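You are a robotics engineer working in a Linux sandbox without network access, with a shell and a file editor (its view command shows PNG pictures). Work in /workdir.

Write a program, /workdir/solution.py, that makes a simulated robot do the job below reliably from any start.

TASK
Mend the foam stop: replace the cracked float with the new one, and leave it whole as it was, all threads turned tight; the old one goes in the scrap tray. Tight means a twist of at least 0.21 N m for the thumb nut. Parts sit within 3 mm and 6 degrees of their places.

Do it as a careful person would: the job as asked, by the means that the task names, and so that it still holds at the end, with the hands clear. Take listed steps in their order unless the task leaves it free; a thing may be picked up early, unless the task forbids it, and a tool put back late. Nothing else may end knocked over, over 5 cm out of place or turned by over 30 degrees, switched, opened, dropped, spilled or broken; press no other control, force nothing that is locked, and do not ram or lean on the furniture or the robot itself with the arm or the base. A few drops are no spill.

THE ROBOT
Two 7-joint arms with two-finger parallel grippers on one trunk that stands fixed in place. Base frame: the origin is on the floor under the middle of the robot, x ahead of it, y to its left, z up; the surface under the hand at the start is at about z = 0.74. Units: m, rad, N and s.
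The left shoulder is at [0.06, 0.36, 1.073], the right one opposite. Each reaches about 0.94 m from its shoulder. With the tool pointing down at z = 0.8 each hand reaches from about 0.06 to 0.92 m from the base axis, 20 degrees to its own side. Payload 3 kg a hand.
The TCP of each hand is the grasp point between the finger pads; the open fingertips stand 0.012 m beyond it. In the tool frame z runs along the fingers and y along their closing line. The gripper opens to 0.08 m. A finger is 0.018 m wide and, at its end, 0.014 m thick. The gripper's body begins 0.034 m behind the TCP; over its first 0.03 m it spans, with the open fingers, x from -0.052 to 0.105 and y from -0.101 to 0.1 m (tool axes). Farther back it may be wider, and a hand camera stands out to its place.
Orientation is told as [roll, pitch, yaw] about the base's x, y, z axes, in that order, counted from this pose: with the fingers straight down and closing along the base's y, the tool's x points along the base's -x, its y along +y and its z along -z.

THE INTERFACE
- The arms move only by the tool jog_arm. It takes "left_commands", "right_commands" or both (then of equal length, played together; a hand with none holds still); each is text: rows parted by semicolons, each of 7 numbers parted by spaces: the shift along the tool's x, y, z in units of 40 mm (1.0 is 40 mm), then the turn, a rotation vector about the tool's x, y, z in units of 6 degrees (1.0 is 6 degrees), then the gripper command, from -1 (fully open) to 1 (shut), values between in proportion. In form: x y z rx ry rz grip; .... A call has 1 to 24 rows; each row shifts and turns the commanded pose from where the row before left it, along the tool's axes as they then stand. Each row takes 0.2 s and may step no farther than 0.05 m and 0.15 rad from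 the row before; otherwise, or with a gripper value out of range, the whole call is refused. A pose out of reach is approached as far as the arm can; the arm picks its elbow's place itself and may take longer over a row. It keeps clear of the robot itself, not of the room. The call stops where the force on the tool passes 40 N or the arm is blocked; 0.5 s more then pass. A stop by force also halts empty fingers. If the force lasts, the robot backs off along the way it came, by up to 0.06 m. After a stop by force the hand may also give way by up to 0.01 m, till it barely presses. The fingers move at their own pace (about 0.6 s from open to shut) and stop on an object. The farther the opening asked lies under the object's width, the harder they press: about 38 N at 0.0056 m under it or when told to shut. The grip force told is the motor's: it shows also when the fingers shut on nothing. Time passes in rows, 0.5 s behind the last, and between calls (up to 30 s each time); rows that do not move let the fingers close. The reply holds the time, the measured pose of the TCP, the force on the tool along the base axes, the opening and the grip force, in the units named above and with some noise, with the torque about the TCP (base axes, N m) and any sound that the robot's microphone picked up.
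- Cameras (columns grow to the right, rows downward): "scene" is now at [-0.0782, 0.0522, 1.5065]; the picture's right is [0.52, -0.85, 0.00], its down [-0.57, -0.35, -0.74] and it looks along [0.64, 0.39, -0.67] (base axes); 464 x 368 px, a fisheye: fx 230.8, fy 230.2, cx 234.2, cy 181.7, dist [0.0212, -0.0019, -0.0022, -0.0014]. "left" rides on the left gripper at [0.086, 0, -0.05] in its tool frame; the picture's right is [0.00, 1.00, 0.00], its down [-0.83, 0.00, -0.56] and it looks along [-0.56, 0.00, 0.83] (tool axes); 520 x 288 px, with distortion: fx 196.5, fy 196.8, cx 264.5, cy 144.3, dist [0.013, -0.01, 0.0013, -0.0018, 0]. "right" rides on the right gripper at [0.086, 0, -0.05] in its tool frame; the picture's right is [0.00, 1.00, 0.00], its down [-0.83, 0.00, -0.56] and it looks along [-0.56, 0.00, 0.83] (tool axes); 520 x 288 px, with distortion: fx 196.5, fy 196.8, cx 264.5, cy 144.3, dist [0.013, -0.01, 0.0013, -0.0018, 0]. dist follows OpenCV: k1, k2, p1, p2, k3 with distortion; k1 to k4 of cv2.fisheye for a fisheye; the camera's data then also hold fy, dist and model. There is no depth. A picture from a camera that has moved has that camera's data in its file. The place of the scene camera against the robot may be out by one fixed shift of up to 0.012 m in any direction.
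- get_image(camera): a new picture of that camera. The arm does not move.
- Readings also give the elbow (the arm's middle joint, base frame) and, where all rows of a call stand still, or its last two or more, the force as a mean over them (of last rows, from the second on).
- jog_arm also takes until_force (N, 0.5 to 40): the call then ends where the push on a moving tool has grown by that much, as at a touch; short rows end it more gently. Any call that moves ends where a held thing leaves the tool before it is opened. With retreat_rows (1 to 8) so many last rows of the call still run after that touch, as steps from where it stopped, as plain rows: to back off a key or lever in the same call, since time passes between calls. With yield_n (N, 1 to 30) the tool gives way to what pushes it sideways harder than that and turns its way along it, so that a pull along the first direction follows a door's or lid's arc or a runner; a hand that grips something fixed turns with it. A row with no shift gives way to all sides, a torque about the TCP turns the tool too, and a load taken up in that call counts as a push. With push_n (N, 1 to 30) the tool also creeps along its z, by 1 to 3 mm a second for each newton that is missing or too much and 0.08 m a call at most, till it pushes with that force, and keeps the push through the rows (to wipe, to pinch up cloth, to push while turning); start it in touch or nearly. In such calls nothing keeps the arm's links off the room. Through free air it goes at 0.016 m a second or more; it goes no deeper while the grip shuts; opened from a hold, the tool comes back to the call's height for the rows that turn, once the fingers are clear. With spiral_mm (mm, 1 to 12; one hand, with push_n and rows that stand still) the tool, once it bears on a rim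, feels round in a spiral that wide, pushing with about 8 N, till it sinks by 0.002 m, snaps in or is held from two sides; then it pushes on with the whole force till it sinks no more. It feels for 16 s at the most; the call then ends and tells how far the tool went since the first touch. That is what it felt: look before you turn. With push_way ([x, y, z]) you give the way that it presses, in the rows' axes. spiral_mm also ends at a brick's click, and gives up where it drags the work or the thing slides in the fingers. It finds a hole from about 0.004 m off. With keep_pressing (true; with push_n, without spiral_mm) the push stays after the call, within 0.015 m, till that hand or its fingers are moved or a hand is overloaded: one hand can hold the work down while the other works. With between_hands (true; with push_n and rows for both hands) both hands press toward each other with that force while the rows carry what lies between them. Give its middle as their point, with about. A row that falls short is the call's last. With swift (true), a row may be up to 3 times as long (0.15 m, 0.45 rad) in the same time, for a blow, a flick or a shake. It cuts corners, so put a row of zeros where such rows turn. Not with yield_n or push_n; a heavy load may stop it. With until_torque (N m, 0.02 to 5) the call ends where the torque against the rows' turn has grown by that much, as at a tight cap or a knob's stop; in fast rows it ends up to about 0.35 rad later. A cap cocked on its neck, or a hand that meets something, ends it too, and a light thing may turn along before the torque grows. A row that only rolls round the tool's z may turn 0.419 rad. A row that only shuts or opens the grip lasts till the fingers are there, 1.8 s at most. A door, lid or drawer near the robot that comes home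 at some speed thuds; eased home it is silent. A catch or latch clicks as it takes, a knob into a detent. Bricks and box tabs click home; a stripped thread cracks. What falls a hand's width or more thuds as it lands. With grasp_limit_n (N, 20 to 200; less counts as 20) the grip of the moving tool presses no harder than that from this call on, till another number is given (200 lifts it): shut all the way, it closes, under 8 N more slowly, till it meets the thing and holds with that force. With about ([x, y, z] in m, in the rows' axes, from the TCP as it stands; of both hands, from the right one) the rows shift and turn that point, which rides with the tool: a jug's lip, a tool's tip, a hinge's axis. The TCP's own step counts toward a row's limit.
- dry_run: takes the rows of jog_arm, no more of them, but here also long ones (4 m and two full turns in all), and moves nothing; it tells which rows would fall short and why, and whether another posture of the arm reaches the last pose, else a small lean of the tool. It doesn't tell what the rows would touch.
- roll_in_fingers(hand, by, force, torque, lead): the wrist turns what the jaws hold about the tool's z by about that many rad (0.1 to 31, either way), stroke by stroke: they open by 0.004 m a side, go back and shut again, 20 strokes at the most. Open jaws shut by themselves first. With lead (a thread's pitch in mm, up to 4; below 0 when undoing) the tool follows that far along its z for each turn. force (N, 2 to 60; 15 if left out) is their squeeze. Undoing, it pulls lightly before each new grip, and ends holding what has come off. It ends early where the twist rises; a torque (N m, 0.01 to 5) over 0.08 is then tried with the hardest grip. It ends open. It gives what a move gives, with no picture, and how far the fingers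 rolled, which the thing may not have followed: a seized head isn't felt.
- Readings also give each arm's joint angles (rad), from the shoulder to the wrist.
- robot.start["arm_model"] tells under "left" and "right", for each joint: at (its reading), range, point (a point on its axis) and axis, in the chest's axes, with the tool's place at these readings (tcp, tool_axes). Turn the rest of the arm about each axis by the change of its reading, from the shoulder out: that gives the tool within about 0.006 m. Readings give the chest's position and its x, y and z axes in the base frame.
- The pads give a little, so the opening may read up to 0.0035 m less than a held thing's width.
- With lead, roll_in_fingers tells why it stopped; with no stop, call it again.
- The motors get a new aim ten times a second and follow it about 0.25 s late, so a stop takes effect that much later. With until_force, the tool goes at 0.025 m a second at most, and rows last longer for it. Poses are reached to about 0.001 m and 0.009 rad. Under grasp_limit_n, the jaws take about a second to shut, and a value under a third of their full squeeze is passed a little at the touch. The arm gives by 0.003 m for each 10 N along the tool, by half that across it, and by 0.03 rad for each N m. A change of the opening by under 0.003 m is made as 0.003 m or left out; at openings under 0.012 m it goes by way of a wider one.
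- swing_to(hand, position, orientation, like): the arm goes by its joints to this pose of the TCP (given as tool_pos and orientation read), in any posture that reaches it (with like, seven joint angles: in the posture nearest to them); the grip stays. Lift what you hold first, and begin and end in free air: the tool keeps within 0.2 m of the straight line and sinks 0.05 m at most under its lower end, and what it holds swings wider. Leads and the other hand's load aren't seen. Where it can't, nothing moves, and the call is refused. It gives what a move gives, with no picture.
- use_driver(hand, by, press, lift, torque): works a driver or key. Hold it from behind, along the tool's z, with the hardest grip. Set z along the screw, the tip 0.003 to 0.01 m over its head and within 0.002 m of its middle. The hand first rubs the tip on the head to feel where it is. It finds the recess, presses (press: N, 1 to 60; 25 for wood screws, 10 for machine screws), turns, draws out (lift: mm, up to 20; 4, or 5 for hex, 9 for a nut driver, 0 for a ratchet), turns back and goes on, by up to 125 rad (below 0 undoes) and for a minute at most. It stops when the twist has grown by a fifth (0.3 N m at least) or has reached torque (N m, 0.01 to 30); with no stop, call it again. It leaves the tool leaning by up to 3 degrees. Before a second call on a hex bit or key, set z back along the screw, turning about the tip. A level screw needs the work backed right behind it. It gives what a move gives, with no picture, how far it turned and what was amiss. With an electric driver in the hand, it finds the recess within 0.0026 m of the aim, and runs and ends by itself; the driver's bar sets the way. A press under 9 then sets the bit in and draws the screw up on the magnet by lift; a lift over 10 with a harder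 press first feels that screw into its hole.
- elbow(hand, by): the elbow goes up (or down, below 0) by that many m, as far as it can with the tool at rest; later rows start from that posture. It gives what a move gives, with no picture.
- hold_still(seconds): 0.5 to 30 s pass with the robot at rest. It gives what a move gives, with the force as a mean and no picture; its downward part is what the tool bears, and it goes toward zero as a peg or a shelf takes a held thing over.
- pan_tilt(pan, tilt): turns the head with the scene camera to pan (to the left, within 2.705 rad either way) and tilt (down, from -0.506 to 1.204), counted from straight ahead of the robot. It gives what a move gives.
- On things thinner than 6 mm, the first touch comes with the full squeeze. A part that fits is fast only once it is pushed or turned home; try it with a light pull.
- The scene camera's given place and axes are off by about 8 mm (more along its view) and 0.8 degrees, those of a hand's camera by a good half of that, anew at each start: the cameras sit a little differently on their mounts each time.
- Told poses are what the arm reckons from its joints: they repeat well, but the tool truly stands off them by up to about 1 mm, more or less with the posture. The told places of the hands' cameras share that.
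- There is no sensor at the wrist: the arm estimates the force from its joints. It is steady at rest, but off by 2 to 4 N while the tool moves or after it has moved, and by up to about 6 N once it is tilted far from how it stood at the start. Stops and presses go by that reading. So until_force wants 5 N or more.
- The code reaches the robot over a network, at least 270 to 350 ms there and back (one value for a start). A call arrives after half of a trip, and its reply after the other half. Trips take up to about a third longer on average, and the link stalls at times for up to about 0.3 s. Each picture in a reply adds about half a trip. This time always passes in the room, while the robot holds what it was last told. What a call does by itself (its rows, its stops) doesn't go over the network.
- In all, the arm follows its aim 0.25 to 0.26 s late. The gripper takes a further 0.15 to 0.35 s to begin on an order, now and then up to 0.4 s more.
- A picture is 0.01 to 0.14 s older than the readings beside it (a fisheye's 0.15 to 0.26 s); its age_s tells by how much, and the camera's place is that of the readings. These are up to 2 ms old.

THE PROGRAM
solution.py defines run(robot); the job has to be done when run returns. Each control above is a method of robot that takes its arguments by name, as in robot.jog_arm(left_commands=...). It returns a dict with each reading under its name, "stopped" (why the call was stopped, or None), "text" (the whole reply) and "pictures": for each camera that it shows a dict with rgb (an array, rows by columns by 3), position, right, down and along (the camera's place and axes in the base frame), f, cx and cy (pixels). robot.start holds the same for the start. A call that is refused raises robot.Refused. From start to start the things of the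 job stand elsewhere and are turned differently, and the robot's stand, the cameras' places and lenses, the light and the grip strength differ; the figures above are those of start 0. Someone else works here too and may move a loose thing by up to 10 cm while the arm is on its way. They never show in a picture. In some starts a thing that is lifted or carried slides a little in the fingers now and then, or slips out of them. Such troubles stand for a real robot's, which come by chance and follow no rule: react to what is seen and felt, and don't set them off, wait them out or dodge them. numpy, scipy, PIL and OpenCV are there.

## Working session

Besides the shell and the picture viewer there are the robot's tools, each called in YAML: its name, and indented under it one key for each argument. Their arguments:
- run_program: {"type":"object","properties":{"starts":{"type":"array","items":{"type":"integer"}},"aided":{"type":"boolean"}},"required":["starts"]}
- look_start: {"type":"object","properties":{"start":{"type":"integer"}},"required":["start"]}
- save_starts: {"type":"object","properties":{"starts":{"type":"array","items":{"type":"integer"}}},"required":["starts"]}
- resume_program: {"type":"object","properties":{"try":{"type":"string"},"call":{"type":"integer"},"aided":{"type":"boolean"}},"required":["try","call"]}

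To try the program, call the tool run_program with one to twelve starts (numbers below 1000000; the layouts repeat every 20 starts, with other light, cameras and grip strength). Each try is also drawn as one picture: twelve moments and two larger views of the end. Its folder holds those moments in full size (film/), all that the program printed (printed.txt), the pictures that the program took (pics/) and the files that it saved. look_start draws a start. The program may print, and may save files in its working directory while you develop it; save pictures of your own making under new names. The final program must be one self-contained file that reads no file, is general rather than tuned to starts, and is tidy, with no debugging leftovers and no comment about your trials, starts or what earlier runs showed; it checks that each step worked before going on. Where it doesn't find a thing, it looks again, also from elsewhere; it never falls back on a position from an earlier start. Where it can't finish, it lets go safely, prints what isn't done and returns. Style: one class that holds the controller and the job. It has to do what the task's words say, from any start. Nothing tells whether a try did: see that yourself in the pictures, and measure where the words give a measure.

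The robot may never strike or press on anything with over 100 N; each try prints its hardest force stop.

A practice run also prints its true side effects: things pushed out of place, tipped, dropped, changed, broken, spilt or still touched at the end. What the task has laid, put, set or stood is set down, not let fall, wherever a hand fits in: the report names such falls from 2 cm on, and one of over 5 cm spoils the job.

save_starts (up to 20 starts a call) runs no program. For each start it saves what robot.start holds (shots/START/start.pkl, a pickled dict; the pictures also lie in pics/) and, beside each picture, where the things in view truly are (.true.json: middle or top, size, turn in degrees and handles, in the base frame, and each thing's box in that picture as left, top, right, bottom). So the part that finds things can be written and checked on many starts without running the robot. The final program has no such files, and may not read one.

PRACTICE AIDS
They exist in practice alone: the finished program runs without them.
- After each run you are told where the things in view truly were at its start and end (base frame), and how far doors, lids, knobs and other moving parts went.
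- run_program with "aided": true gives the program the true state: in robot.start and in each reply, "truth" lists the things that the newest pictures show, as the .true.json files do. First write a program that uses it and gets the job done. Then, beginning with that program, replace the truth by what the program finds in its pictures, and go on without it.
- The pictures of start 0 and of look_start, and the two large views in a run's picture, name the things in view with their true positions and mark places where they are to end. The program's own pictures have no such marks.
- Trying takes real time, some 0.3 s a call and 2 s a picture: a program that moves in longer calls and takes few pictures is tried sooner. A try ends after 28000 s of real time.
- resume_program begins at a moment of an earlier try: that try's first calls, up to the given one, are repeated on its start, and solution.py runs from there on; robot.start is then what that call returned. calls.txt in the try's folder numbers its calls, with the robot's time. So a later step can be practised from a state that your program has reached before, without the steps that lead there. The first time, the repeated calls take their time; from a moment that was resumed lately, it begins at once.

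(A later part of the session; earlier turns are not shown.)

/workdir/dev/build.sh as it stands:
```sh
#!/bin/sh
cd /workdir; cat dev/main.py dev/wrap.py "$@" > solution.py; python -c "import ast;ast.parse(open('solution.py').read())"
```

```bash
cd /workdir/dev; for r in ../runs/035_*; do echo "== $r"; grep -E 'Trying|Stopped|mended|nip_up|on something|afresh|left out|clear:|letting' $r/printed.txt; done
```

```text
== ../runs/035_start142
Trying again: the thumb nut is not seen where it was.
[256 t=811]   nip_up right: 0.880
The foam stop is mended, and the cracked float lies in the scrap tray.
== ../runs/035_start145
[227 t=752]   nip_up right: 0.630
The foam stop is mended, and the cracked float lies in the scrap tray.
== ../runs/035_start146
Trying again: the chamber head has slipped out of the fingers.
[246 t=830]   nip_up left: 0.543
The foam stop is mended, and the cracked float lies in the scrap tray.
== ../runs/035_start147
[243 t=842]   nip_up left: 0.290
The foam stop is mended, and the cracked float lies in the scrap tray.
== ../runs/035_start151
[236 t=794]   nip_up right: 0.380
The foam stop is mended, and the cracked float lies in the scrap tray.
== ../runs/035_start152
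[241 t=782]   nip_up right: 0.523
The foam stop is mended, and the cracked float lies in the scrap tray.
== ../runs/035_start153
Trying again: the new float has slipped out of the fingers.
Trying again: the chamber head is not seen where it was.
Trying again: the chamber head has slipped out of the fingers.
[298 t=908]   nip_up right: 0.470
The foam stop is mended, and the cracked float lies in the scrap tray.
== ../runs/035_start154
[227 t=750]   nip_up right: 0.263
The foam stop is mended, and the cracked float lies in the scrap tray.
== ../runs/035_start155
[233 t=763]   nip_up right: 0.530
The foam stop is mended, and the cracked float lies in the scrap tray.
== ../runs/035_start157
Trying again: the sight tube has slipped out of the fingers.
Trying again: the chamber head has slipped out of the fingers.
[280 t=830]   nip_up right: 0.807
The foam stop is mended, and the cracked float lies in the scrap tray.
== ../runs/035_start158
[233 t=766]   nip_up right: 0.560
The foam stop is mended, and the cracked float lies in the scrap tray.
== ../runs/035_start159
Trying again: the thumb nut does not rest as it seemed to.
Trying again: the thumb nut has slipped out of the fingers.
Trying again: the thumb nut has slipped out of the fingers.
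Trying again: the thumb nut has slipped out of the fingers.
[299 t=888]   nip_up right: 0.523
The foam stop is mended, and the cracked float lies in the scrap tray.
```

View /workdir/runs/035_start159/film.png

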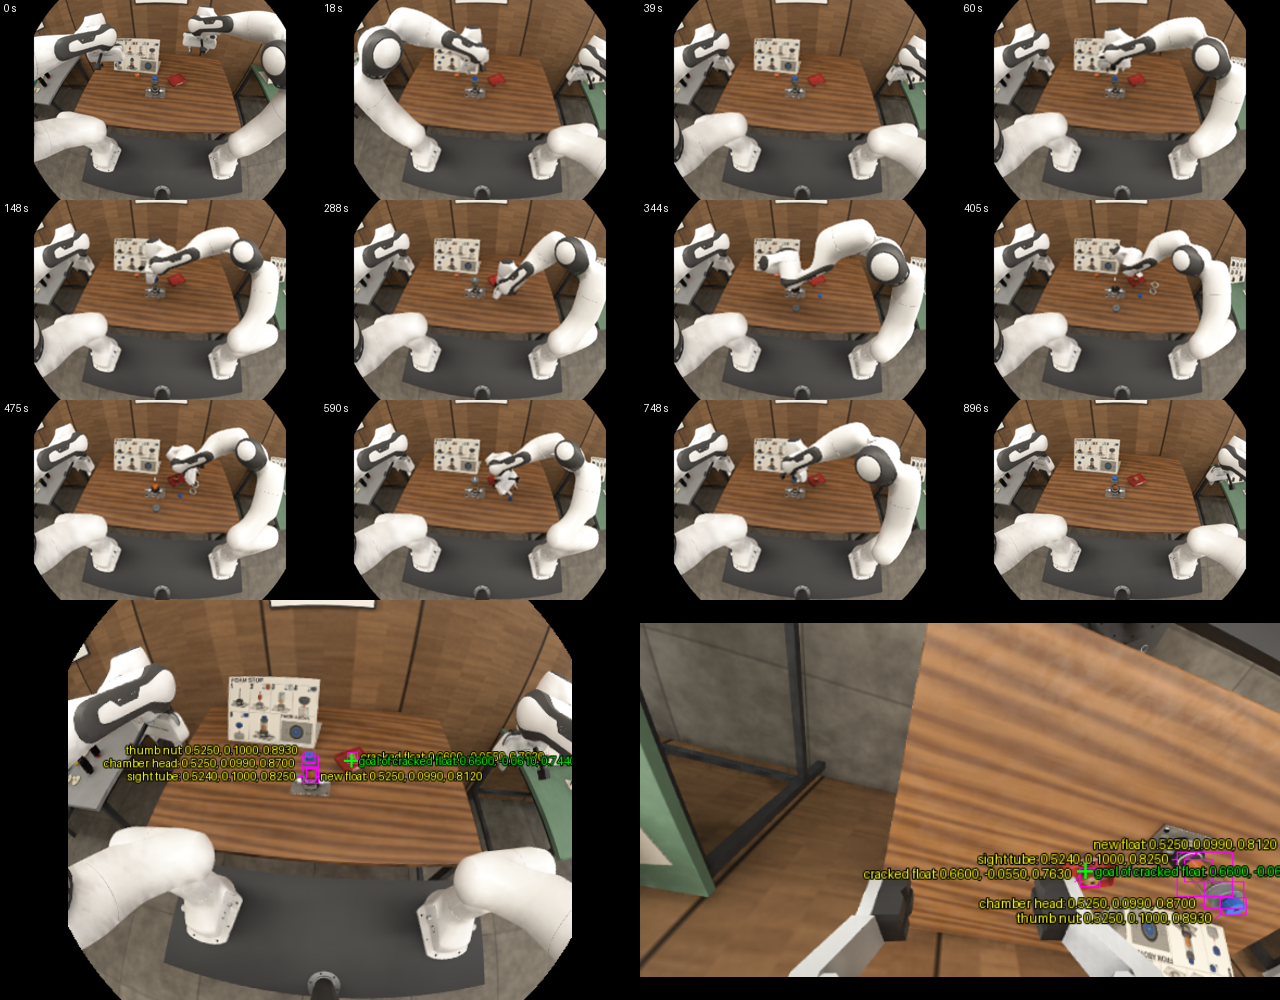

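```bash
cd /workdir/dev; cat log.sh; sed -n '/=== step 9/,$p' ../runs/035_start159/printed.txt | grep -v '^$' | cut -c1-230; tail -c 1500 ../runs/035_start159/printed.txt | grep -v '^$'
```

```text
#!/bin/sh
grep -v '^$' /workdir/runs/$1/printed.txt | grep -v 'a view of the nut' | cut -c1-${2:-200}
=== step 9 at call 197
[197 t=543] pick nut True
[198 t=543]   choose the thumb nut: right [ 0.498  -0.0907  0.7543  0.      0.      1.0748] cost [0.15] of 142
[201 t=549]   confirm right nut: sc 0.82 [ 0.498  -0.0911  0.7493] ax [0. 0. 1.] sure True
[203 t=555]   lower right: by 0.0846 touched False z 0.7546 F [-1.1, -0.1, 0.5]
[204 t=555]   confirm right nut: sc 0.52 [ 0.4895 -0.1775  0.7486] ax [0. 0. 1.] sure True
Trying again: the thumb nut does not rest as it seemed to.
[204 t=555] recover 
[205 t=558] pick nut True
[206 t=558]   choose the thumb nut: right [ 0.4895 -0.1775  0.7543  0.      0.      1.1872] cost [0.07] of 168
[208 t=560]   confirm right nut: sc 0.86 [ 0.49   -0.1784  0.7489] ax [0. 0. 1.] sure True
[210 t=566]   lower right: by 0.0845 touched False z 0.7544 F [-1.3, 2.1, 0.6]
[211 t=566]   confirm right nut: sc 0.76 [ 0.4895 -0.1786  0.7491] ax [0. 0. 1.] sure True
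[212 t=568]   close_jaws right: 0.0298 -> 0.0319 18.1 N
[214 t=570]   inspect : nut sc 0.75 0.72 c [0.0328 0.     5.3737] ax [ 0.003  0.    -1.   ]
[214 t=570] put_on_rod 
[215 t=570]   choose the rod: right [0.5255 0.0986 0.9045 0.     0.005  1.3015] cost [0.07] of 21
   [217 t=575] jog_arm stopped: stopped in row 4 (right hand): the held thing left the tool; the commanded pose is now the measured one
Trying again: the thumb nut has slipped out of the fingers.
[217 t=575] recover 
[219 t=580] search thumb nut
[220 t=580]   choose a place to look from: right [ 0.5166 -0.0618  0.959   0.      0.3     1.2758] cost [0.01] of 42
[223 t=583] pick nut True
[224 t=583]   choose the thumb nut: right [ 0.4802 -0.1669  0.7583  0.      0.87    0.9544] cost [10.09] of 168
[227 t=588]   confirm right nut: sc 0.76 [ 0.4799 -0.1675  0.7495] ax [ 0.0005  0.0004 -1.    ] sure True
[229 t=594]   lower right: by 0.0847 touched False z 0.7586 F [-1.1, 2.7, -1.1]
[230 t=594]   confirm right nut: sc 0.8 [ 0.4794 -0.1668  0.7497] ax [ 0.0014  0.0005 -1.    ] sure True
[231 t=597]   close_jaws right: 0.0298 -> 0.0312 18.4 N
   [232 t=599] jog_arm stopped: stopped in row 8 (right hand): the held thing left the tool; the commanded pose is now the measured one
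Trying again: the thumb nut has slipped out of the fingers.
[232 t=599] recover 
[235 t=605] search thumb nut
[236 t=605]   choose a place to look from: right [ 0.5192 -0.1121  0.959   0.      0.3     0.9535] cost [0.0] of 42
[240 t=609]   choose a place to look from: right [ 0.4537 -0.091   0.959   0.      0.3     1.0517] cost [0.11] of 42
[242 t=611] pick nut True
[243 t=611]   choose the thumb nut: right [ 0.3716 -0.2134  0.7583  0.      0.87    0.9633] cost [10.07] of 168
[246 t=616]   confirm right nut: sc 0.77 [ 0.3712 -0.2141  0.7495] ax [ 0.0005  0.0005 -1.    ] sure True
[248 t=622]   lower right: by 0.0845 touched False z 0.7586 F [-1.4, 2.4, -1.6]
[249 t=622]   confirm right nut: sc 0.81 [ 0.3709 -0.2136  0.7495] ax [ 0.0008  0.0003 -1.    ] sure True
[250 t=626]   close_jaws right: 0.0298 -> 0.0318 17.2 N
[252 t=628]   inspect : nut sc 0.75 0.78 c [-6.8793  0.      5.7183] ax [-0.7641 -0.      0.6451]
[252 t=628] put_on_rod 
[252 t=628] put_aside 
[253 t=628]   choose a free place for the thumb nut: right [ 0.5207 -0.1415  0.7598  0.     -0.45    1.7683] cost [1.06] of 282
   [254 t=632] jog_arm stopped: stopped in row 10 (right hand): the held thing left the tool; the commanded pose is now the measured one
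Trying again: the thumb nut has slipped out of the fingers.
[254 t=632] recover 
[257 t=638] search thumb nut
[258 t=638]   choose a place to look from: right [ 0.4689 -0.1016  0.959   0.      0.3     1.4889] cost [0.0] of 42
[261 t=641] pick nut True
[262 t=641]   choose the thumb nut: right [ 0.4628 -0.1146  0.7543  0.      0.      1.5943] cost [1.06] of 164
[265 t=646]   confirm right nut: sc 0.87 [ 0.462  -0.1148  0.7493] ax [0. 0. 1.] sure True
[267 t=652]   lower right: by 0.0849 touched False z 0.7544 F [-2.2, 0.4, -0.8]
[268 t=652]   confirm right nut: sc 0.75 [ 0.4615 -0.1152  0.749 ] ax [0. 0. 1.] sure True
[269 t=654]   close_jaws right: 0.0298 -> 0.0322 18.3 N
[271 t=657]   inspect : nut sc 0.58 0.62 c [0.1686 0.     5.1586] ax [-0.002  0.    -1.   ]
[271 t=657] put_on_rod 
[272 t=657]   choose the rod: right [0.5255 0.0987 0.9043 0.     0.     1.8251] cost [1.08] of 21
[275 t=664]   inspect : nut sc 0.54 0.59 c [0.1589 0.     5.0049] ax [-0.002  0.    -1.   ]
[277 t=670]   lower right: by 0.0444 touched True z 0.9049 F [-0.4, 0.8, -0.5]
[278 t=670]   inspect : nut sc 0.5 0.52 c [0.1465 0.     5.3551] ax [-0.002  0.    -1.   ]
[278 t=670] release 
[281 t=673]   confirm right nut: sc 0.67 [0.5255 0.098  0.9   ] ax [0. 0. 1.] sure True
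=== step 10 at call 281
[281 t=673] tighten 
[282 t=673]   choose the thumb nut: right [0.5255 0.0986 0.905  0.     0.     1.8251] cost [1.11] of 42
[285 t=681]   lower right: by 0.0853 touched False z 0.9052 F [-1.2, -0.2, -1.3]
   [288 t=869] roll_in_fingers stopped: the twist at the wrist rose to the torque asked for
[290 t=874]   close_jaws right: 0.0000 -> 0.0318 36.9 N
   [293 t=879] jog_arm stopped: stopped in row 3 (right hand): the torque grew by the amount asked; the commanded pose is now the measured one
   [294 t=881] jog_arm stopped: stopped in row 3 (right hand): the torque grew by the amount asked; the commanded pose is now the measured one
   [295 t=883] jog_arm stopped: stopped in row 3 (right hand): the torque grew by the amount asked; the commanded pose is now the measured one
[295 t=883]   twists right: [0.27, 0.1, 0.6, 0.6, 0.6] grip 37.2
[299 t=888]   twists right: [0.13, 0.05, 0.05] grip 0.1
[299 t=888]   nip_up right: 0.523
The foam stop is mended, and the cracked float lies in the scrap tray.
[301 t=890] clear_hands 
[301 t=890] recover 
```

```bash
cd /workdir/dev; ls ../runs/035_start159; grep -n -B8 -A14 'Trying' ../runs/035_start142/printed.txt | cut -c1-230; echo; grep -n -B6 -A10 'Trying' ../runs/035_start153/printed.txt | cut -c1-230
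```

```text
calls.txt
data.pkl
film
film.png
pics
printed.txt
solution.py
step1.pkl
step10.pkl
step2.pkl
step3.pkl
step4.pkl
step5.pkl
step6.pkl
step7.pkl
step8.pkl
step9.pkl
123-[199 t=556]   inspect : head sc 0.33 0.43 c [-0.0585  0.      4.5807] ax [-0.004  0.    -1.   ]
124-[199 t=556] release 
125-[202 t=560]   confirm right head: sc 0.82 [ 0.6238 -0.0015  0.8689] ax [0. 0. 1.] sure True
126-=== step 9 at call 202
127-[202 t=560] pick nut True
128-[203 t=560]   choose the thumb nut: right [ 0.5602 -0.1754  0.7555  0.      0.      1.9243] cost [0.1] of 152
129-[206 t=565]   confirm right nut: sc 0.77 [ 0.5603 -0.1754  0.7493] ax [0. 0. 1.] sure True
130-[208 t=571]   lower right: by 0.0846 touched False z 0.7552 F [-0.9, 1.9, 3.4]
131:Trying again: the thumb nut is not seen where it was.
132-[209 t=571] recover 
133-[210 t=574] search thumb nut
134-[211 t=574]   choose a place to look from: right [ 0.5368 -0.1116  0.9602  0.      0.3     1.9243] cost [0.0] of 42
135-[214 t=578] pick nut True
136-[215 t=578]   choose the thumb nut: right [ 0.4976 -0.105   0.7555  0.      0.      1.313 ] cost [0.12] of 150
137-[218 t=584]   confirm right nut: sc 0.92 [ 0.4974 -0.1057  0.7505] ax [0. 0. 1.] sure True
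138-[220 t=591]   lower right: by 0.0851 touched False z 0.7556 F [1.7, 2.7, 0.7]
139-[221 t=591]   confirm right nut: sc 0.73 [ 0.4971 -0.1067  0.7496] ax [0. 0. 1.] sure True
140-[222 t=593]   close_jaws right: 0.0298 -> 0.0318 18.9 N
141-[224 t=596]   inspect : nut sc 0.68 0.73 c [0.84   0.     5.7634] ax [ 0.002 -0.    -1.   ]
142-[224 t=596] put_on_rod 
143-[225 t=596]   choose the rod: right [ 0.625  -0.0004  0.9055  0.      0.      1.3513] cost [0.1] of 21
144-[228 t=602]   inspect : nut sc 0.62 0.7 c [0.8331 0.     5.8756] ax [ 0.002 -0.    -1.   ]
145-[230 t=608]   lower right: by 0.0450 touched True z 0.9115 F [-0.8, -1.2, 1.2]

79-[132 t=432]   choose the new float: right [0.3679 0.2105 0.7662 0.     0.87   3.1703] cost [0.14] of 164
80-[135 t=438]   confirm right new: sc 0.61 [0.3686 0.207  0.759 ] ax [0. 0. 1.] sure True
81-[137 t=445]   lower right: by 0.0853 touched False z 0.7660 F [-1.8, 0.9, 0.7]
82-[138 t=445]   confirm right new: sc 0.85 [0.3686 0.2067 0.7576] ax [0. 0. 1.] sure True
83-[139 t=448]   close_jaws right: 0.0310 -> 0.0333 20.1 N
84-   [140 t=450] jog_arm stopped: stopped in row 8 (right hand): the held thing left the tool; the commanded pose is now the measured one
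85:Trying again: the new float has slipped out of the fingers.
86-[140 t=450] recover 
87-[143 t=456] search new float
88-[144 t=456]   choose a place to look from: right [0.301  0.2051 0.9599 0.     0.3    3.1661] cost [0.03] of 42
89-[147 t=460] pick new True
90-[148 t=460]   choose the new float: right [ 0.3587  0.2986  0.7592  0.     -0.45    1.6909] cost [2.3] of 158
91-[151 t=467]   confirm right new: sc 0.75 [0.3587 0.307  0.7566] ax [-0.0823  0.9966  0.0027] sure True
92-[153 t=474]   lower right: by 0.0855 touched False z 0.7586 F [1.7, -1.2, 1.5]
93-[154 t=474]   confirm right new: sc 0.8 [0.3583 0.3078 0.7558] ax [ 0.0858 -0.9963  0.007 ] sure True
94-[155 t=477]   close_jaws right: 0.0310 -> 0.0326 19.8 N
95-[157 t=480]   inspect : new sc 0.65 0.7 c [-6.1123 -0.      6.6159] ax [ 0.8965  0.     -0.4431]
--
132-[210 t=588]   confirm left tube: sc 0.48 [0.5247 0.1002 0.8258] ax [0. 0. 1.] sure True
133-=== step 8 at call 210
134-[210 t=588] pick head True
135-[211 t=588]   choose the chamber head: left [ 0.5826  0.2873  0.757   0.      0.     -1.709 ] cost [0.31] of 147
136-[214 t=594]   confirm left head: sc 0.63 [0.5824 0.2867 0.7535] ax [0. 0. 1.] sure True
137-[216 t=600]   lower left: by 0.0855 touched False z 0.7562 F [-0.3, -0.4, 1.0]
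138:Trying again: the chamber head is not seen where it was.
139-[217 t=600] recover 
140-[218 t=604] search chamber head
141-[219 t=604]   choose a place to look from: left [ 0.5729  0.2194  0.9599  0.      0.3    -1.7102] cost [0.0] of 42
142-[222 t=607] pick head True
143-[223 t=607]   choose the chamber head: left [ 0.5299  0.3559  0.7561  0.      0.     -1.5794] cost [0.32] of 168
144-[226 t=613]   confirm left head: sc 0.71 [0.5286 0.3561 0.7531] ax [0. 0. 1.] sure True
145-[228 t=619]   lower left: by 0.0850 touched False z 0.7560 F [1.3, 0.3, 1.1]
146-[229 t=619]   confirm left head: sc 0.54 [0.5281 0.3568 0.753 ] ax [0. 0. 1.] sure True
147-[230 t=622]   close_jaws left: 0.0502 -> 0.0534 20.6 N
148-   [231 t=624] jog_arm stopped: stopped in row 8 (left hand): the held thing left the tool; the commanded pose is now the measured one
149:Trying again: the chamber head has slipped out of the fingers.
150-[231 t=624] recover 
151-[234 t=631] search chamber head
152-[235 t=631]   choose a place to look from: left [ 0.5272  0.2878  0.9599  0.      0.3    -1.5798] cost [0.01] of 42
153-[238 t=634] pick head True
154-[239 t=634]   choose the chamber head: left [ 0.5426  0.3644  0.7563  0.      0.     -1.0382] cost [1.35] of 168
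155-[242 t=640]   confirm left head: sc 0.77 [0.5419 0.3652 0.7537] ax [0. 0. 1.] sure True
156-[244 t=646]   lower left: by 0.0849 touched False z 0.7566 F [1.3, -0.6, 1.3]
157-[245 t=646]   confirm left head: sc 0.65 [0.5419 0.3651 0.7532] ax [0. 0. 1.] sure True
158-[246 t=650]   close_jaws left: 0.0502 -> 0.0534 20.4 N
159-[248 t=652]   inspect : head sc 0.53 0.55 c [-0.1544 -0.      3.0133] ax [-0. -0. -1.]
```

```bash
cd /workdir/dev; for r in ../runs/035_*; do echo "== $r"; sed -n '/=== step 10/,$p' $r/printed.txt | grep -E 'twists|roll_in|close_jaws' | cut -c1-200; done; sed -n '280,300p' ../runs/035_start159/calls.txt | cut -c1-260
```

```text
== ../runs/035_start142
   [245 t=793] roll_in_fingers stopped: the twist at the wrist rose to the torque asked for
[247 t=797]   close_jaws right: 0.0000 -> 0.0317 31.8 N
[252 t=805]   twists right: [-0.17, -0.16, 0.6, 0.6, 0.6] grip 31.9
[256 t=811]   twists right: [-0.3, -0.25, -0.29] grip 0.0
== ../runs/035_start145
   [216 t=735] roll_in_fingers stopped: the twist at the wrist rose to the torque asked for
[218 t=738]   close_jaws right: 0.0000 -> 0.0312 36.9 N
[223 t=746]   twists right: [0.05, 0.18, 0.57, 0.7, 0.58] grip 37.0
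[227 t=752]   twists right: [0.0, -0.04, 0.0] grip 0.1
== ../runs/035_start146
   [235 t=809] roll_in_fingers stopped: the twist at the wrist rose to the torque asked for
[237 t=816]   close_jaws left: 0.0000 -> 0.0317 35.0 N
[242 t=824]   twists left: [0.26, 0.58, 0.77, 0.61, 0.97] grip 31.9
[246 t=830]   twists left: [0.28, 0.2, 0.24] grip 0.1
== ../runs/035_start147
   [232 t=822] roll_in_fingers stopped: the twist at the wrist rose to the torque asked for
[234 t=828]   close_jaws left: 0.0000 -> 0.0318 41.2 N
[239 t=836]   twists left: [0.37, 0.19, 0.44, 0.5, 0.75] grip 41.5
[243 t=842]   twists left: [0.22, 0.27, 0.33] grip 0.0
== ../runs/035_start151
   [225 t=777] roll_in_fingers stopped: the twist at the wrist rose to the torque asked for
[227 t=781]   close_jaws right: 0.0000 -> 0.0317 38.8 N
[232 t=788]   twists right: [0.39, 0.21, 0.11, 0.52, 0.4] grip 38.8
[236 t=794]   twists right: [0.13, 0.06, -0.02] grip 0.0
== ../runs/035_start152
   [230 t=765] roll_in_fingers stopped: the twist at the wrist rose to the torque asked for
[232 t=769]   close_jaws right: 0.0000 -> 0.0321 32.9 N
[237 t=776]   twists right: [0.6, 0.41, 0.57, 0.55, 0.44] grip 32.5
[241 t=782]   twists right: [0.06, 0.07, 0.02] grip 0.0
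== ../runs/035_start153
   [287 t=889] roll_in_fingers stopped: the twist at the wrist rose to the torque asked for
[289 t=893]   close_jaws right: 0.0000 -> 0.0317 34.3 N
[294 t=902]   twists right: [0.52, 0.68, 0.66, 0.56, 0.33] grip 33.7
[298 t=908]   twists right: [0.14, 0.19, 0.16] grip 0.0
== ../runs/035_start154
   [216 t=733] roll_in_fingers stopped: the twist at the wrist rose to the torque asked for
[218 t=736]   close_jaws right: 0.0000 -> 0.0318 31.9 N
[223 t=744]   twists right: [0.24, 0.37, 0.2, 0.15, 0.59] grip 32.0
[227 t=750]   twists right: [0.24, 0.13, 0.04] grip 0.1
== ../runs/035_start155
   [222 t=746] roll_in_fingers stopped: the twist at the wrist rose to the torque asked for
[224 t=749]   close_jaws right: 0.0000 -> 0.0311 32.2 N
[229 t=758]   twists right: [0.17, 0.36, 0.71, 0.32, 0.64] grip 31.8
[233 t=763]   twists right: [0.07, -0.03, 0.08] grip 0.0
== ../runs/035_start157
   [269 t=810] roll_in_fingers stopped: the twist at the wrist rose to the torque asked for
[271 t=815]   close_jaws right: 0.0000 -> 0.0312 35.8 N
[276 t=824]   twists right: [0.45, 0.71, 0.48, 0.74, 0.8] grip 36.0
[280 t=830]   twists right: [-0.02, -0.09, -0.06] grip 0.0
== ../runs/035_start158
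   [222 t=747] roll_in_fingers stopped: the twist at the wrist rose to the torque asked for
[224 t=753]   close_jaws right: 0.0000 -> 0.0311 32.4 N
[229 t=761]   twists right: [0.18, 0.4, 0.59, 0.72, 0.57] grip 32.1
[233 t=766]   twists right: [0.09, 0.01, 0.1] grip 0.1
== ../runs/035_start159
   [288 t=869] roll_in_fingers stopped: the twist at the wrist rose to the torque asked for
[290 t=874]   close_jaws right: 0.0000 -> 0.0318 36.9 N
[295 t=883]   twists right: [0.27, 0.1, 0.6, 0.6, 0.6] grip 37.2
[299 t=888]   twists right: [0.13, 0.05, 0.05] grip 0.1
280 673.1 s jog_arm
281 673.4 s get_image
282 674.0 s dry_run
283 675.5 s jog_arm
284 676.5 s jog_arm
285 680.9 s jog_arm
286 748.2 s roll_in_fingers
287 813.1 s roll_in_fingers
288 869.0 s roll_in_fingers
289 872.0 s jog_arm
290 874.1 s jog_arm
291 875.9 s jog_arm
292 877.3 s jog_arm
293 878.9 s jog_arm
294 880.8 s jog_arm
295 882.6 s jog_arm
296 884.0 s jog_arm
297 885.4 s jog_arm
298 886.8 s jog_arm
299 888.2 s jog_arm
300 890.0 s jog_arm
```

```bash
cd /workdir; ls runs | tr '\n' ' '; echo; grep -h 'nut' runs/0[0-3]*/printed.txt | grep -o 'yaw [-0-9.]*' | awk '{print $2}' | sort -n | uniq -c | awk '{printf "%s(%s) ", $2, $1}'; echo; ls *.md dev/*.md dev/*.txt 2>/dev/null
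```

```text
002_start4 003_start4 004_start4 005_start4 006_start4 007_start4 008_start4 009_start4 010_start4 011_start21 011_start23 011_start25 011_start26 011_start27 011_start28 011_start29 011_start32 012_start4 013_start4 014_start40 015_start40 015_start41 015_start43 015_start45 016_start40 016_start42 016_start43 016_start44 016_start45 016_start46 016_start47 016_start48 016_start49 016_start50 016_start51 016_start52 017_start50 018_start50 019_start60 019_start61 019_start62 019_start63 019_start64 019_start65 020_start66 020_start67 020_start68 020_start69 020_start70 020_start71 021_start66 021_start68 021_start70 021_start71 022_start70 023_start72 023_start73 023_start74 023_start75 023_start76 023_start77 023_start78 023_start79 023_start80 023_start81 023_start82 023_start83 024_start101 024_start102 024_start103 024_start104 024_start105 024_start106 024_start107 024_start108 024_start109 024_start110 024_start116 024_start119 025_start105 026_start108 027_start75 028_start80 029_start83 030_start73 031_start106 032_start80 033_start105 034_start124 034_start125 034_start126 034_start127 034_start130 034_start132 035_start142 035_start145 035_start146 035_start147 035_start151 035_start152 035_start153 035_start154 035_start155 035_start157 035_start158 035_start159 
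-179.0(2) -178.0(5) -150.0(3) -136.0(3) -133.0(2) -132.0(4) -130.0(1) -129.0(5) -127.0(5) -126.0(6) -120.0(2) -118.0(3) -112.0(1) -111.0(13) -110.0(3) -108.0(3) -107.0(5) -106.0(3) -105.0(14) -104.0(11) -103.0(6) -102.0(5) -100.0(9) -99.0(12) -98.0(6) -97.0(9) -96.0(15) -95.0(38) -94.0(10) -93.0(11) -92.4(1) -92.3(1) -92.0(5) -91.0(11) -90.0(1) -89.0(6) -88.0(6) -87.0(8) -86.0(3) -85.0(6) -84.0(1) -82.0(9) -79.0(6) -76.0(8) -73.0(3) -72.0(9) -68.0(2) -67.0(5) -65.0(6) -64.0(8) -63.0(7) -62.0(4) -61.0(6) -60.0(2) -54.0(3) -53.0(2) -51.0(1) -50.0(5) -46.0(6) -40.0(3) -19.4(1) 2.0(3) 3.0(3) 5.0(1) 6.0(7) 7.0(1) 8.0(1) 9.0(1) 16.0(2) 17.0(6) 18.0(2) 19.0(3) 20.0(7) 21.0(1) 22.0(1) 23.0(2) 24.0(3) 25.0(4) 26.0(5) 28.0(3) 29.0(11) 30.0(3) 31.0(2) 32.0(2) 33.0(1) 34.0(2) 35.0(9) 36.0(1) 37.0(1) 38.0(6) 39.0(12) 41.0(3) 46.0(7) 47.0(4) 48.0(3) 49.0(2) 50.9(1) 51.0(4) 52.9(1) 53.2(2) 53.3(1) 53.4(4) 53.7(3) 55.0(4) 56.0(2) 57.0(2) 57.8(1) 58.1(1) 62.2(1) 62.7(1) 66.0(1) 67.0(2) 67.2(1) 67.3(1) 67.6(1) 67.7(1) 69.0(2) 70.0(1) 71.0(3) 72.0(1) 72.2(1) 72.4(2) 72.5(1) 72.6(1) 76.6(1) 76.9(1) 77.0(14) 77.3(1) 78.0(8) 81.6(1) 81.7(1) 82.0(1) 85.0(2) 85.7(1) 85.9(1) 86.0(4) 86.3(1) 86.5(1) 86.6(1) 87.4(1) 88.3(1) 89.1(1) 90.1(1) 90.2(1) 90.3(2) 90.4(1) 90.6(1) 108.0(3) 118.0(3) 128.5(3) 145.0(2) 148.0(5) 149.0(1) 152.0(3) 157.0(1) 158.0(2) 164.0(2) 167.0(6) 174.0(3) 
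```

```bash
cd /workdir; for r in runs/00*_start4 runs/01[0-4]*_start4*; do echo "== $r: $(grep -c . $r/printed.txt) lines; $(grep -c roll_in $r/calls.txt) rolls"; done; grep -v '^$' runs/012_start4/printed.txt | tail -40 | cut -c1-260;  grep -v '^$' runs/013_start4/printed.txt | tail -60 | cut -c1-260
```

```text
== runs/002_start4:  lines;  rolls
== runs/003_start4: 34 lines; 0 rolls
== runs/004_start4: 98 lines; 2 rolls
== runs/005_start4: 8 lines; 4 rolls
== runs/006_start4: 79 lines; 0 rolls
== runs/007_start4: 79 lines; 4 rolls
== runs/008_start4: 57 lines; 4 rolls
== runs/009_start4: 44 lines; 4 rolls
== runs/010_start4: 92 lines; 7 rolls
== runs/012_start4: 37 lines; 7 rolls
== runs/013_start4: 74 lines; 7 rolls
== runs/014_start40: 629 lines; 3 rolls
493 r  > 0.5259 0.1022 0.9178 | 0.000 0.003 F 0.3 0.3 -0.8 T -0.15 0.08 -0.11 op 0.0311 34.9 stops so far: 1, the hardest at 42 N
4 {'stopped': None, 'text': 'every row is in reach', 'every row is in reach': '', 'truth': [{'name': 'new float', 'centre': [0.526, 0.101, 0.812], 'size': [0.034, 0.034, 0.038], 'yaw': 107.0, 'tilt': 0, 'foot_top_z': [0.793, 0.831]}, {'name': 'sight tube', 'ce
2 {'stopped': None, 'text': 'right hand would fall short: row 1, 2 (row 1: the arm is stretched; short by 0.094 m and 0.0 rad; no clear posture reaches the last pose from here)', 'truth': [{'name': 'new float', 'centre': [0.526, 0.101, 0.812], 'size': [0.034, 
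7 {'stopped': None, 'text': 'every row is in reach', 'every row is in reach': '', 'truth': [{'name': 'new float', 'centre': [0.526, 0.101, 0.812], 'size': [0.034, 0.034, 0.038], 'yaw': 107.0, 'tilt': 0, 'foot_top_z': [0.793, 0.831]}, {'name': 'sight tube', 'ce
2 {'stopped': None, 'text': 'right hand would fall short: row 2 (row 2: the arm would meet the other arm; short by 0.182 m and 0.0 rad; no clear posture reaches the last pose from here)', 'truth': [{'name': 'new float', 'centre': [0.526, 0.101, 0.812], 'size':
496 r z0.9170 > 0.5247 0.1021 0.9178 | -0.002 -0.004 F 1.7 -0.9 0.2 T 0.02 0.26 -0.07 op 0.0311 35.0 stops so far: 1, the hardest at 42 N
498 r z0.8900 > 0.5252 0.1016 0.9118 | 0.000 -0.005 F 0.0 -2.4 1.1 T -0.02 0.04 0.11 op 0.0311 34.9 stops so far: 1, the hardest at 42 N / stopped in row 4 (right hand): the force on the tool changed by as much as was asked; the commanded pose now lies on the 
501 r spiral > 0.5251 0.1002 0.9053 | 0.000 0.000 F 0.4 -0.4 1.2 T -0.11 0.02 0.11 op 0.0311 34.9 the right tool went since the first touch: [0.0001, -0.0017, -0.0064] / stops so far: 1, the hardest at 42 N / stopped in row 2 (right hand): it sank and bears ag
['stopped', 'text', 'time_s', 'the right tool went since the first touch', 'stops so far', 'stopped in row 2 (right hand)', 'truth', 'pictures'] ['the right tool went since the first touch: [0.0001, -0.0017, -0.0064]', 'stops so far: 1, the hardest at 42 N', '
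  pic right [('thumb nut', [0.525, 0.1, 0.9], 0)]
503 r z0.9170 > 0.5252 0.0999 0.9162 | -0.002 -0.000 F -0.1 -1.3 -2.5 T 0.08 0.01 -0.03 op 0.0311 35.1 stops so far: 1, the hardest at 42 N
504 r z0.9170 > 0.5270 0.0998 0.9181 | -0.000 0.005 F -0.8 0.3 -1.6 T -0.10 -0.19 -0.10 op 0.0311 34.6 stops so far: 1, the hardest at 42 N
505 r z0.8900 > 0.5280 0.0990 0.9129 | 0.000 0.002 F 0.6 -1.9 1.0 T 0.13 -0.09 0.06 op 0.0311 34.1 stops so far: 1, the hardest at 42 N / stopped in row 4 (right hand): the force on the tool changed by as much as was asked; the commanded pose now lies on the r
510 r spiral > 0.5253 0.0999 0.9053 | 0.000 0.004 F 1.1 0.0 -0.7 T -0.07 0.04 0.03 op 0.0311 34.8 the right tool went since the first touch: [-0.0029, 0.001, -0.0074] / stops so far: 1, the hardest at 42 N / stopped in row 2 (right hand): it sank and bears aga
['stopped', 'text', 'time_s', 'the right tool went since the first touch', 'stops so far', 'stopped in row 2 (right hand)', 'truth', 'pictures'] ['the right tool went since the first touch: [-0.0029, 0.001, -0.0074]', 'stops so far: 1, the hardest at 42 N', 's
  pic right [('thumb nut', [0.525, 0.1, 0.9], 0)]
512 r z0.9170 > 0.5254 0.1000 0.9170 | -0.002 0.002 F -0.6 -1.0 -0.7 T -0.14 0.08 -0.11 op 0.0311 34.8 stops so far: 1, the hardest at 42 N
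513 r z0.9170 > 0.5240 0.1006 0.9169 | 0.000 0.002 F -0.8 -1.3 -0.8 T -0.07 -0.04 -0.05 op 0.0311 34.4 stops so far: 1, the hardest at 42 N
515 r z0.8900 > 0.5251 0.0998 0.9056 | 0.000 -0.007 F 4.4 1.1 -0.6 T -0.03 0.13 0.07 op 0.0311 34.1 stops so far: 1, the hardest at 42 N / stopped in row 6 (right hand): the force on the tool changed by as much as was asked; the commanded pose now lies on the 
533 r spiral > 0.5251 0.0997 0.9053 | -0.013 -0.007 F 3.3 11.7 7.2 T -0.05 0.18 0.03 op 0.0311 34.3 the right tool went since the first touch: [0.0, -0.0001, -0.0003] / stops so far: 1, the hardest at 42 N
['stopped', 'text', 'time_s', 'the right tool went since the first touch', 'stops so far', 'truth', 'pictures'] ['the right tool went since the first touch: [0.0, -0.0001, -0.0003]', 'stops so far: 1, the hardest at 42 N']
  pic right [('thumb nut', [0.525, 0.1, 0.9], 0)]
535 r z0.9170 > 0.5247 0.0943 0.9127 | 0.000 0.004 F -0.1 0.3 2.6 T -0.04 0.05 -0.04 op 0.0311 34.8 stops so far: 1, the hardest at 42 N
536 r z0.9170 > 0.5247 0.0993 0.9156 | 0.000 -0.004 F 1.0 -1.0 -0.4 T -0.06 -0.01 -0.05 op 0.0311 34.1 stops so far: 1, the hardest at 42 N
538 r z0.8900 > 0.5249 0.1002 0.9054 | -0.000 -0.004 F 0.6 -0.3 -0.5 T -0.12 0.03 0.20 op 0.0311 34.7 stops so far: 1, the hardest at 42 N / stopped in row 5 (right hand): the force on the tool changed by as much as was asked; the commanded pose now lies on th
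543 r spiral > 0.5249 0.1002 0.9054 | 0.007 0.000 F 0.3 -1.2 -0.7 T -0.06 0.04 0.15 op 0.0311 34.5 the right tool went since the first touch: [0.0, 0.0, 0.0] / stops so far: 1, the hardest at 42 N / stopped in row 2 (right hand): it sank and bears again, or is
['stopped', 'text', 'time_s', 'the right tool went since the first touch', 'stops so far', 'stopped in row 2 (right hand)', 'truth', 'pictures'] ['the right tool went since the first touch: [0.0, 0.0, 0.0]', 'stops so far: 1, the hardest at 42 N', 'stopped in 
  pic right [('thumb nut', [0.525, 0.1, 0.9], 0)]
609 r roll > 0.5248 0.0998 0.9022 | -0.888 0.011 F -0.6 -1.6 -0.1 T -0.01 0.04 -0.14 op 0.0485 0.1 stops so far: 1, the hardest at 42 N / fingers rolled: 16.581 / strokes: 6
{'stopped': None, 'time_s': 608.9, 'stops so far': '1, the hardest at 42 N', 'fingers rolled': 16.581, 'strokes': 6, 'pictures': {}}
  pic right [('thumb nut', [0.525, 0.1, 0.897], 0)]
675 r roll > 0.5245 0.1003 0.8988 | -1.408 0.009 F 0.2 -2.3 0.6 T 0.17 0.12 -0.03 op 0.0485 0.1 stops so far: 1, the hardest at 42 N / fingers rolled: 16.232 / strokes: 6
{'stopped': None, 'time_s': 675.0, 'stops so far': '1, the hardest at 42 N', 'fingers rolled': 16.232, 'strokes': 6, 'pictures': {}}
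  pic right [('thumb nut', [0.525, 0.1, 0.894], 0)]
714 r roll > 0.5249 0.1005 0.8978 | 0.969 -0.014 F -1.2 -1.6 -0.1 T -0.02 -0.13 0.02 op 0.0477 0.1 stops so far: 1, the hardest at 42 N / fingers rolled: 4.555 / strokes: 4 / stopped: the twist at the wrist rose to the torque asked for
{'stopped': 'the twist at the wrist rose to the torque asked for', 'time_s': 713.8, 'stops so far': '1, the hardest at 42 N', 'fingers rolled': 4.555, 'strokes': 4, 'pictures': {}}
  pic right [('thumb nut', [0.525, 0.1, 0.893], 0)]
733.1 yaw 44.5 Tz 0.47 Fz 0.4 [(77.0, 0.893)] []
734.6 yaw 42.7 Tz 0.28 Fz 1.7 [(77.0, 0.893)] []
736.1 yaw 41.2 Tz 0.29 Fz -0.2 [(77.0, 0.893)] []
737.5 yaw 39.7 Tz 0.31 Fz 0.0 [(77.0, 0.893)] []
739.0 yaw 38.2 Tz 0.34 Fz 0.3 [(77.0, 0.893)] []
740.4 yaw 36.7 Tz 0.31 Fz 0.3 [(77.0, 0.893)] []
741.9 yaw 34.8 Tz 0.27 Fz 1.7 [(77.0, 0.893)] []
743.4 yaw 33.6 Tz 0.36 Fz 0.7 [(77.0, 0.893)] []
744.8 yaw 32.4 Tz 0.69 Fz -0.2 [(77.0, 0.893)] []
746.3 yaw 31.4 Tz 0.78 Fz -0.2 [(77.0, 0.893)] []
747.8 yaw 30.0 Tz 0.86 Fz 0.3 [(77.0, 0.893)] []
749.2 yaw 28.3 Tz 0.82 Fz 0.5 [(77.0, 0.893)] []
750.7 yaw 26.9 Tz 0.77 Fz 0.6 [(77.0, 0.893)] []
752.1 yaw 25.3 Tz 0.75 Fz -0.1 [(77.0, 0.893)] []
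753.6 yaw 23.7 Tz 0.55 Fz 0.3 [(77.0, 0.893)] []
755.2 yaw 22.1 Tz 0.58 Fz 0.1 [(77.0, 0.893)] []
756.7 yaw 20.7 Tz 0.56 Fz 0.7 [(77.0, 0.893)] []
758.1 yaw 18.9 Tz 0.48 Fz 0.5 [(77.0, 0.893)] []
759.5 yaw 17.5 Tz 0.49 Fz -0.2 [(77.0, 0.893)] []
761.0 yaw 15.7 Tz 0.35 Fz 1.3 [(77.0, 0.893)] []
762.5 yaw 14.1 Tz 0.3 Fz 0.4 [(77.0, 0.893)] []
764.0 yaw 12.9 Tz 0.28 Fz 0.9 [(77.0, 0.893)] []
765.5 yaw 11.2 Tz 0.24 Fz -0.3 [(77.0, 0.893)] []
767.0 yaw 9.7 Tz 0.25 Fz 0.5 [(77.0, 0.893)] []
768.5 yaw 8.1 Tz 0.3 Fz 1.8 [(77.0, 0.893)] []
769.9 yaw 6.4 Tz 0.23 Fz 1.2 [(77.0, 0.893)] []
771.4 yaw 4.8 Tz 0.17 Fz 0.4 [(77.0, 0.893)] []
772.9 yaw 3.8 Tz 0.32 Fz 0.7 [(77.0, 0.893)] []
774.3 yaw 2.4 Tz 0.46 Fz 0.5 [(77.0, 0.893)] []
775.9 yaw 1.1 Tz 0.55 Fz 0.5 [(77.0, 0.893)] []
777.3 yaw 0.0 Tz 0.86 Fz 1.5 [(77.0, 0.893)] []
778.8 yaw -1.7 Tz 0.68 Fz 0.9 [(77.0, 0.893)] []
780.2 yaw -3.1 Tz 0.56 Fz 0.4 [(77.0, 0.893)] []
781.7 yaw -4.9 Tz 0.54 Fz -0.9 [(77.0, 0.893)] []
783.1 yaw -6.3 Tz 0.62 Fz 0.6 [(77.0, 0.893)] []
784.5 yaw -7.9 Tz 0.61 Fz 0.4 [(77.0, 0.893)] []
786.0 yaw -9.5 Tz 0.47 Fz 0.2 [(77.0, 0.893)] []
787.5 yaw -10.9 Tz 0.38 Fz -0.4 [(77.0, 0.893)] []
  pic right [('thumb nut', [0.525, 0.1, 0.893], 0)]
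loosen
789.5 yaw -10.5 Tz -0.32 Fz -0.3 [(77.0, 0.893)] []
791.0 yaw -8.4 Tz -0.32 Fz 1.5 [(79.0, 0.893)] []
792.4 yaw -6.4 Tz -0.29 Fz 1.4 [(81.0, 0.893)] []
793.9 yaw -4.5 Tz -0.24 Fz 1.5 [(82.0, 0.893)] []
795.4 yaw -2.6 Tz -0.24 Fz 0.0 [(84.0, 0.893)] []
796.9 yaw -0.6 Tz -0.26 Fz -1.3 [(85.0, 0.893)] []
798.4 yaw 1.7 Tz -0.22 Fz 0.7 [(87.0, 0.893)] []
799.9 yaw 3.8 Tz -0.21 Fz -0.5 [(89.0, 0.893)] []
801.4 yaw 5.6 Tz -0.15 Fz 0.9 [(91.0, 0.893)] []
802.8 yaw 7.8 Tz -0.18 Fz -0.2 [(93.0, 0.893)] []
804.3 yaw 9.6 Tz -0.17 Fz 1.7 [(95.0, 0.893)] []
805.8 yaw 11.8 Tz -0.07 Fz 1.2 [(97.0, 0.893)] []
807.2 yaw 13.9 Tz -0.02 Fz 1.0 [(99.0, 0.893)] []
808.7 yaw 15.8 Tz -0.04 Fz 0.9 [(101.0, 0.893)] []
810.1 yaw 18.0 Tz 0.0 Fz -0.4 [(103.0, 0.893)] []
811.6 yaw 19.8 Tz -0.07 Fz -1.0 [(105.0, 0.893)] []
813.1 yaw 21.8 Tz 0.04 Fz 0.4 [(107.0, 0.893)] []
814.6 yaw 23.8 Tz -0.01 Fz -0.5 [(109.0, 0.893)] []
816.0 yaw 26.1 Tz -0.01 Fz -0.3 [(111.0, 0.893)] []
817.5 yaw 28.1 Tz 0.07 Fz -0.3 [(113.0, 0.893)] []grep: runs/002_start4/printed.txt: No such file or directory
grep: runs/002_start4/calls.txt: No such file or directory
```

```bash
cd /workdir/dev; echo "RESUME=('024_start106',5,'old','right')" > r.py; ./build.sh dev/r.py; tail -3 ../solution.py; sed -n '112,122p' ../runs/024_start106/calls.txt; grep -n -A14 '=== step 5' ../runs/024_start106/printed.txt | cut -c1-200
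```

```text
    _pk.dump((_ARM, _LOOKS), open('data.pkl', 'wb'))
    print('\n' * 3000)
RESUME=('024_start106',5,'old','right')
112 391.7 s jog_arm
113 392.2 s get_image
114 393.1 s dry_run
115 393.9 s jog_arm
116 395.6 s jog_arm
117 398.5 s hold_still
118 399.6 s jog_arm
119 400.1 s dry_run
120 401.2 s jog_arm
121 403.1 s jog_arm
122 403.5 s get_image
54:=== step 5 at call 104
55-[104 t=373] pick old False
56-[105 t=373]   choose the cracked float: right [0.5249 0.1494 0.8196 0.     0.87   2.9255] cost [0.99] of 42
57-[110 t=386]   lower right: by 0.1376 touched False z 0.8192 F [-1.2, -2.3, 1.7]
58-[113 t=392]   inspect : old sc 0.06 0.08 c [-5.8712  0.      3.4339] ax [ 0.7637 -0.     -0.6456]
59-[113 t=392] put_in_tray 
60-[113 t=392] search scrap tray
61-[114 t=392]   choose a place to look from: right [0.405  0.0388 0.8881 0.     0.8725 2.6585] cost [0.23] of 19
62-   [115 t=394] jog_arm stopped: stopped in row 1 (right hand): the held thing left the tool; the commanded pose is now the measured one
63-Trying again: the cracked float has slipped out of the fingers.
64-[115 t=394] recover 
65-[118 t=400] search cracked float
66-[119 t=400]   choose a place to look from: right [0.4562 0.1621 0.96   0.     0.3    2.9261] cost [0.06] of 42
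67-[123 t=403]   choose a place to look from: right [0.4849 0.1197 0.96   0.     0.3    2.8482] cost [0.16] of 42
68-[126 t=406]   choose a place to look from: right [0.2851 0.1201 0.96   0.     0.3    2.8409] cost [0.15] of 42
```

resume_program:
  try: "024_start106"
  call: 118
  aided: true

```text
start 106: the program ran to its end; ended at 685 s after 160 calls; force stops 0; side effects: fob worn was dropped, not set down; picture: runs/036_start106/film.png
truly, at the start (base frame, m): new float middle [0.427, 0.257, 0.759], turned -119.0 degrees; sight tube middle [0.525, 0.15, 0.825], turned -90.0 degrees; chamber head middle [0.525, 0.15, 0.87], turned -90.0 degrees; thumb nut middle [0.525, 0.15, 0.893], turned -90.0 degrees; cracked float middle [0.525, 0.15, 0.812], turned -90.0 degrees; fob scrap top [0.561, -0.041, 0.744], turned -64.0 degrees; scrap tray middle [0.561, -0.041, 0.754], turned -64.0 degrees
truly, at the end (base frame, m): new float middle [0.427, 0.257, 0.759], turned -119.0 degrees; sight tube middle [0.415, -0.091, 0.78], turned -131.0 degrees; chamber head middle [0.393, 0.056, 0.753], turned -87.0 degrees; thumb nut middle [0.561, 0.329, 0.75], turned -63.0 degrees; cracked float middle [0.405, 0.039, 0.785], turned -104.0 degrees; fob scrap top [0.561, -0.041, 0.744], turned -64.0 degrees
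```

```bash
cd /workdir/dev; ./log.sh 036_start106 240
```

```text
=== step 5 at call 104
[104 t=401] search cracked float
[105 t=401]   choose a place to look from: right [0.3436 0.0681 0.96   0.     0.3    2.69  ] cost [0.01] of 42
[109 t=406]   choose a place to look from: right [0.3575 0.1266 0.96   0.     0.3    2.7393] cost [0.1] of 42
[111 t=409] pick old False
[112 t=409]   choose the cracked float: right [0.4036 0.0383 0.7592 0.     0.435  1.3139] cost [0.34] of 66
Trying again: the cracked float is not seen where it was.
[115 t=416] recover 
[116 t=418] search cracked float
[117 t=418]   choose a place to look from: right [0.4148 0.0972 0.96   0.     0.3    1.3758] cost [0.04] of 42
[121 t=422]   choose a place to look from: right [0.3791 0.1543 0.96   0.     0.3    2.2157] cost [0.1] of 42
[124 t=425]   choose a place to look from: right [0.2086 0.1539 0.96   0.     0.3    2.2263] cost [0.14] of 42
[127 t=428]   choose a place to look from: right [ 0.4021 -0.0844  0.96    0.      0.3     1.8371] cost [0.41] of 42
[130 t=432]   choose a place to look from: right [0.536  0.1228 0.96   0.     0.3    2.8   ] cost [0.44] of 42
[133 t=436]   choose a place to look from: right [ 0.281  -0.0895  0.96    0.      0.3     1.0972] cost [0.64] of 42
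[136 t=442]   choose a place to look from: right [ 0.5926 -0.0824  0.96    0.      0.3     1.6799] cost [0.39] of 42
[141 t=454]   choose a place to look from: left [ 0.4851  0.3306  0.96    0.      0.3    -0.2896] cost [0.14] of 42
[145 t=458]   choose a place to look from: left [ 0.3179  0.3464  0.96    0.      0.3    -0.0526] cost [1.11] of 42
[148 t=462]   choose a place to look from: left [ 0.6329  0.2905  0.96    0.      0.3    -1.0657] cost [0.37] of 42
[151 t=466]   choose a place to look from: left [ 0.7185  0.0711  0.96    0.      0.3    -2.7027] cost [0.58] of 24
[156 t=479]   choose a place to look from: right [ 0.7204 -0.1173  0.96    0.      0.3     2.64  ] cost [0.87] of 42
[160 t=486]   choose a place to look from: right [ 0.4731 -0.3575  0.96    0.      0.3     0.6747] cost [0.58] of 23
[163 t=492]   choose a place to look from: right [ 0.3165 -0.414   0.96    0.      0.3    -0.2075] cost [1.09] of 42
[168 t=498]   choose a place to look from: right [ 0.6382 -0.3438  0.96    0.      0.3     0.9733] cost [0.39] of 21
[175 t=513]   choose a place to look from: left [ 0.7452  0.2916  0.96    0.      0.3    -2.1083] cost [0.7] of 16
[181 t=526]   choose a place to look from: right [ 0.7493 -0.3393  0.96    0.      0.3     2.0389] cost [0.68] of 29
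[187 t=539]   choose a place to look from: left [ 0.4807  0.0109  0.8894  0.      0.5    -0.2437] cost [0.51] of 42
[191 t=546]   choose a place to look from: left [ 0.4861  0.0523  0.8894  0.      0.5    -0.6255] cost [0.16] of 42
[194 t=549]   choose a place to look from: left [ 0.3135  0.0489  0.8894  0.      0.5    -0.6779] cost [0.26] of 42
[199 t=559]   choose a place to look from: right [ 0.4986 -0.1286  0.8894  0.      0.5     0.2663] cost [0.35] of 42
[205 t=573]   choose a place to look from: left [ 0.5646  0.0266  0.8894  0.      0.5    -2.0195] cost [0.6] of 39
[211 t=588]   choose a place to look from: right [ 0.3185 -0.1058  0.8894  0.      0.5     0.5736] cost [0.39] of 42
[215 t=594]   choose a place to look from: right [ 0.5705 -0.074   0.8894  0.      0.5     1.9417] cost [0.4] of 42
[220 t=606]   choose a place to look from: left [ 0.4981  0.3267  0.8894  0.      0.5    -0.2896] cost [0.14] of 42
[224 t=611]   choose a place to look from: left [ 0.3314  0.3457  0.8894  0.      0.5    -0.0526] cost [0.57] of 42
[227 t=614]   choose a place to look from: left [ 0.6196  0.2709  0.8894  0.      0.5    -1.3275] cost [0.38] of 42
[230 t=618]   choose a place to look from: left [ 0.7062  0.0654  0.8894  0.      0.5    -2.7027] cost [0.46] of 21
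[237 t=633]   choose a place to look from: right [ 0.7085 -0.1108  0.8894  0.      0.5     2.64  ] cost [0.81] of 42
[241 t=640]   choose a place to look from: right [ 0.4683 -0.3343  0.8894  0.      0.5     0.9365] cost [0.55] of 23
[244 t=646]   choose a place to look from: right [ 0.3275 -0.3747  0.8894  0.      0.5     0.3161] cost [0.64] of 31
[247 t=649]   choose a place to look from: right [ 0.6269 -0.323   0.8894  0.      0.5     1.2351] cost [0.36] of 21
[252 t=658]   choose a place to look from: left [ 0.7383  0.28    0.8894  0.      0.5    -2.1083] cost [0.66] of 15
[258 t=671]   choose a place to look from: right [ 0.7432 -0.3273  0.8894  0.      0.5     2.0389] cost [0.65] of 27
Stopped: the cracked float is nowhere to be seen. Not done: scrapping the cracked float, fitting the new float, refitting the tube, refitting the head, refitting the nut, tightening the nut.
[261 t=678] clear_hands 
[261 t=678] recover 
```

```bash
cd /workdir/dev && ./build.sh && cat > chk.sh <<'E'
#!/bin/sh
for r in /workdir/runs/$1_*; do echo "== $(basename $r): $(grep -E 'Trying|Stopped|mended|nip_up|on something|afresh|left out|clear:|letting|Error' $r/printed.txt | sed 's/Trying again: //; s/The foam stop is mended.*/OK/; s/.*nip_up/nip/; s/has slipped out of the fingers/SLIP/' | cut -c1-140 | tr '\n' '|')"; done
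E
chmod +x chk.sh
```

```text
(no output)
```

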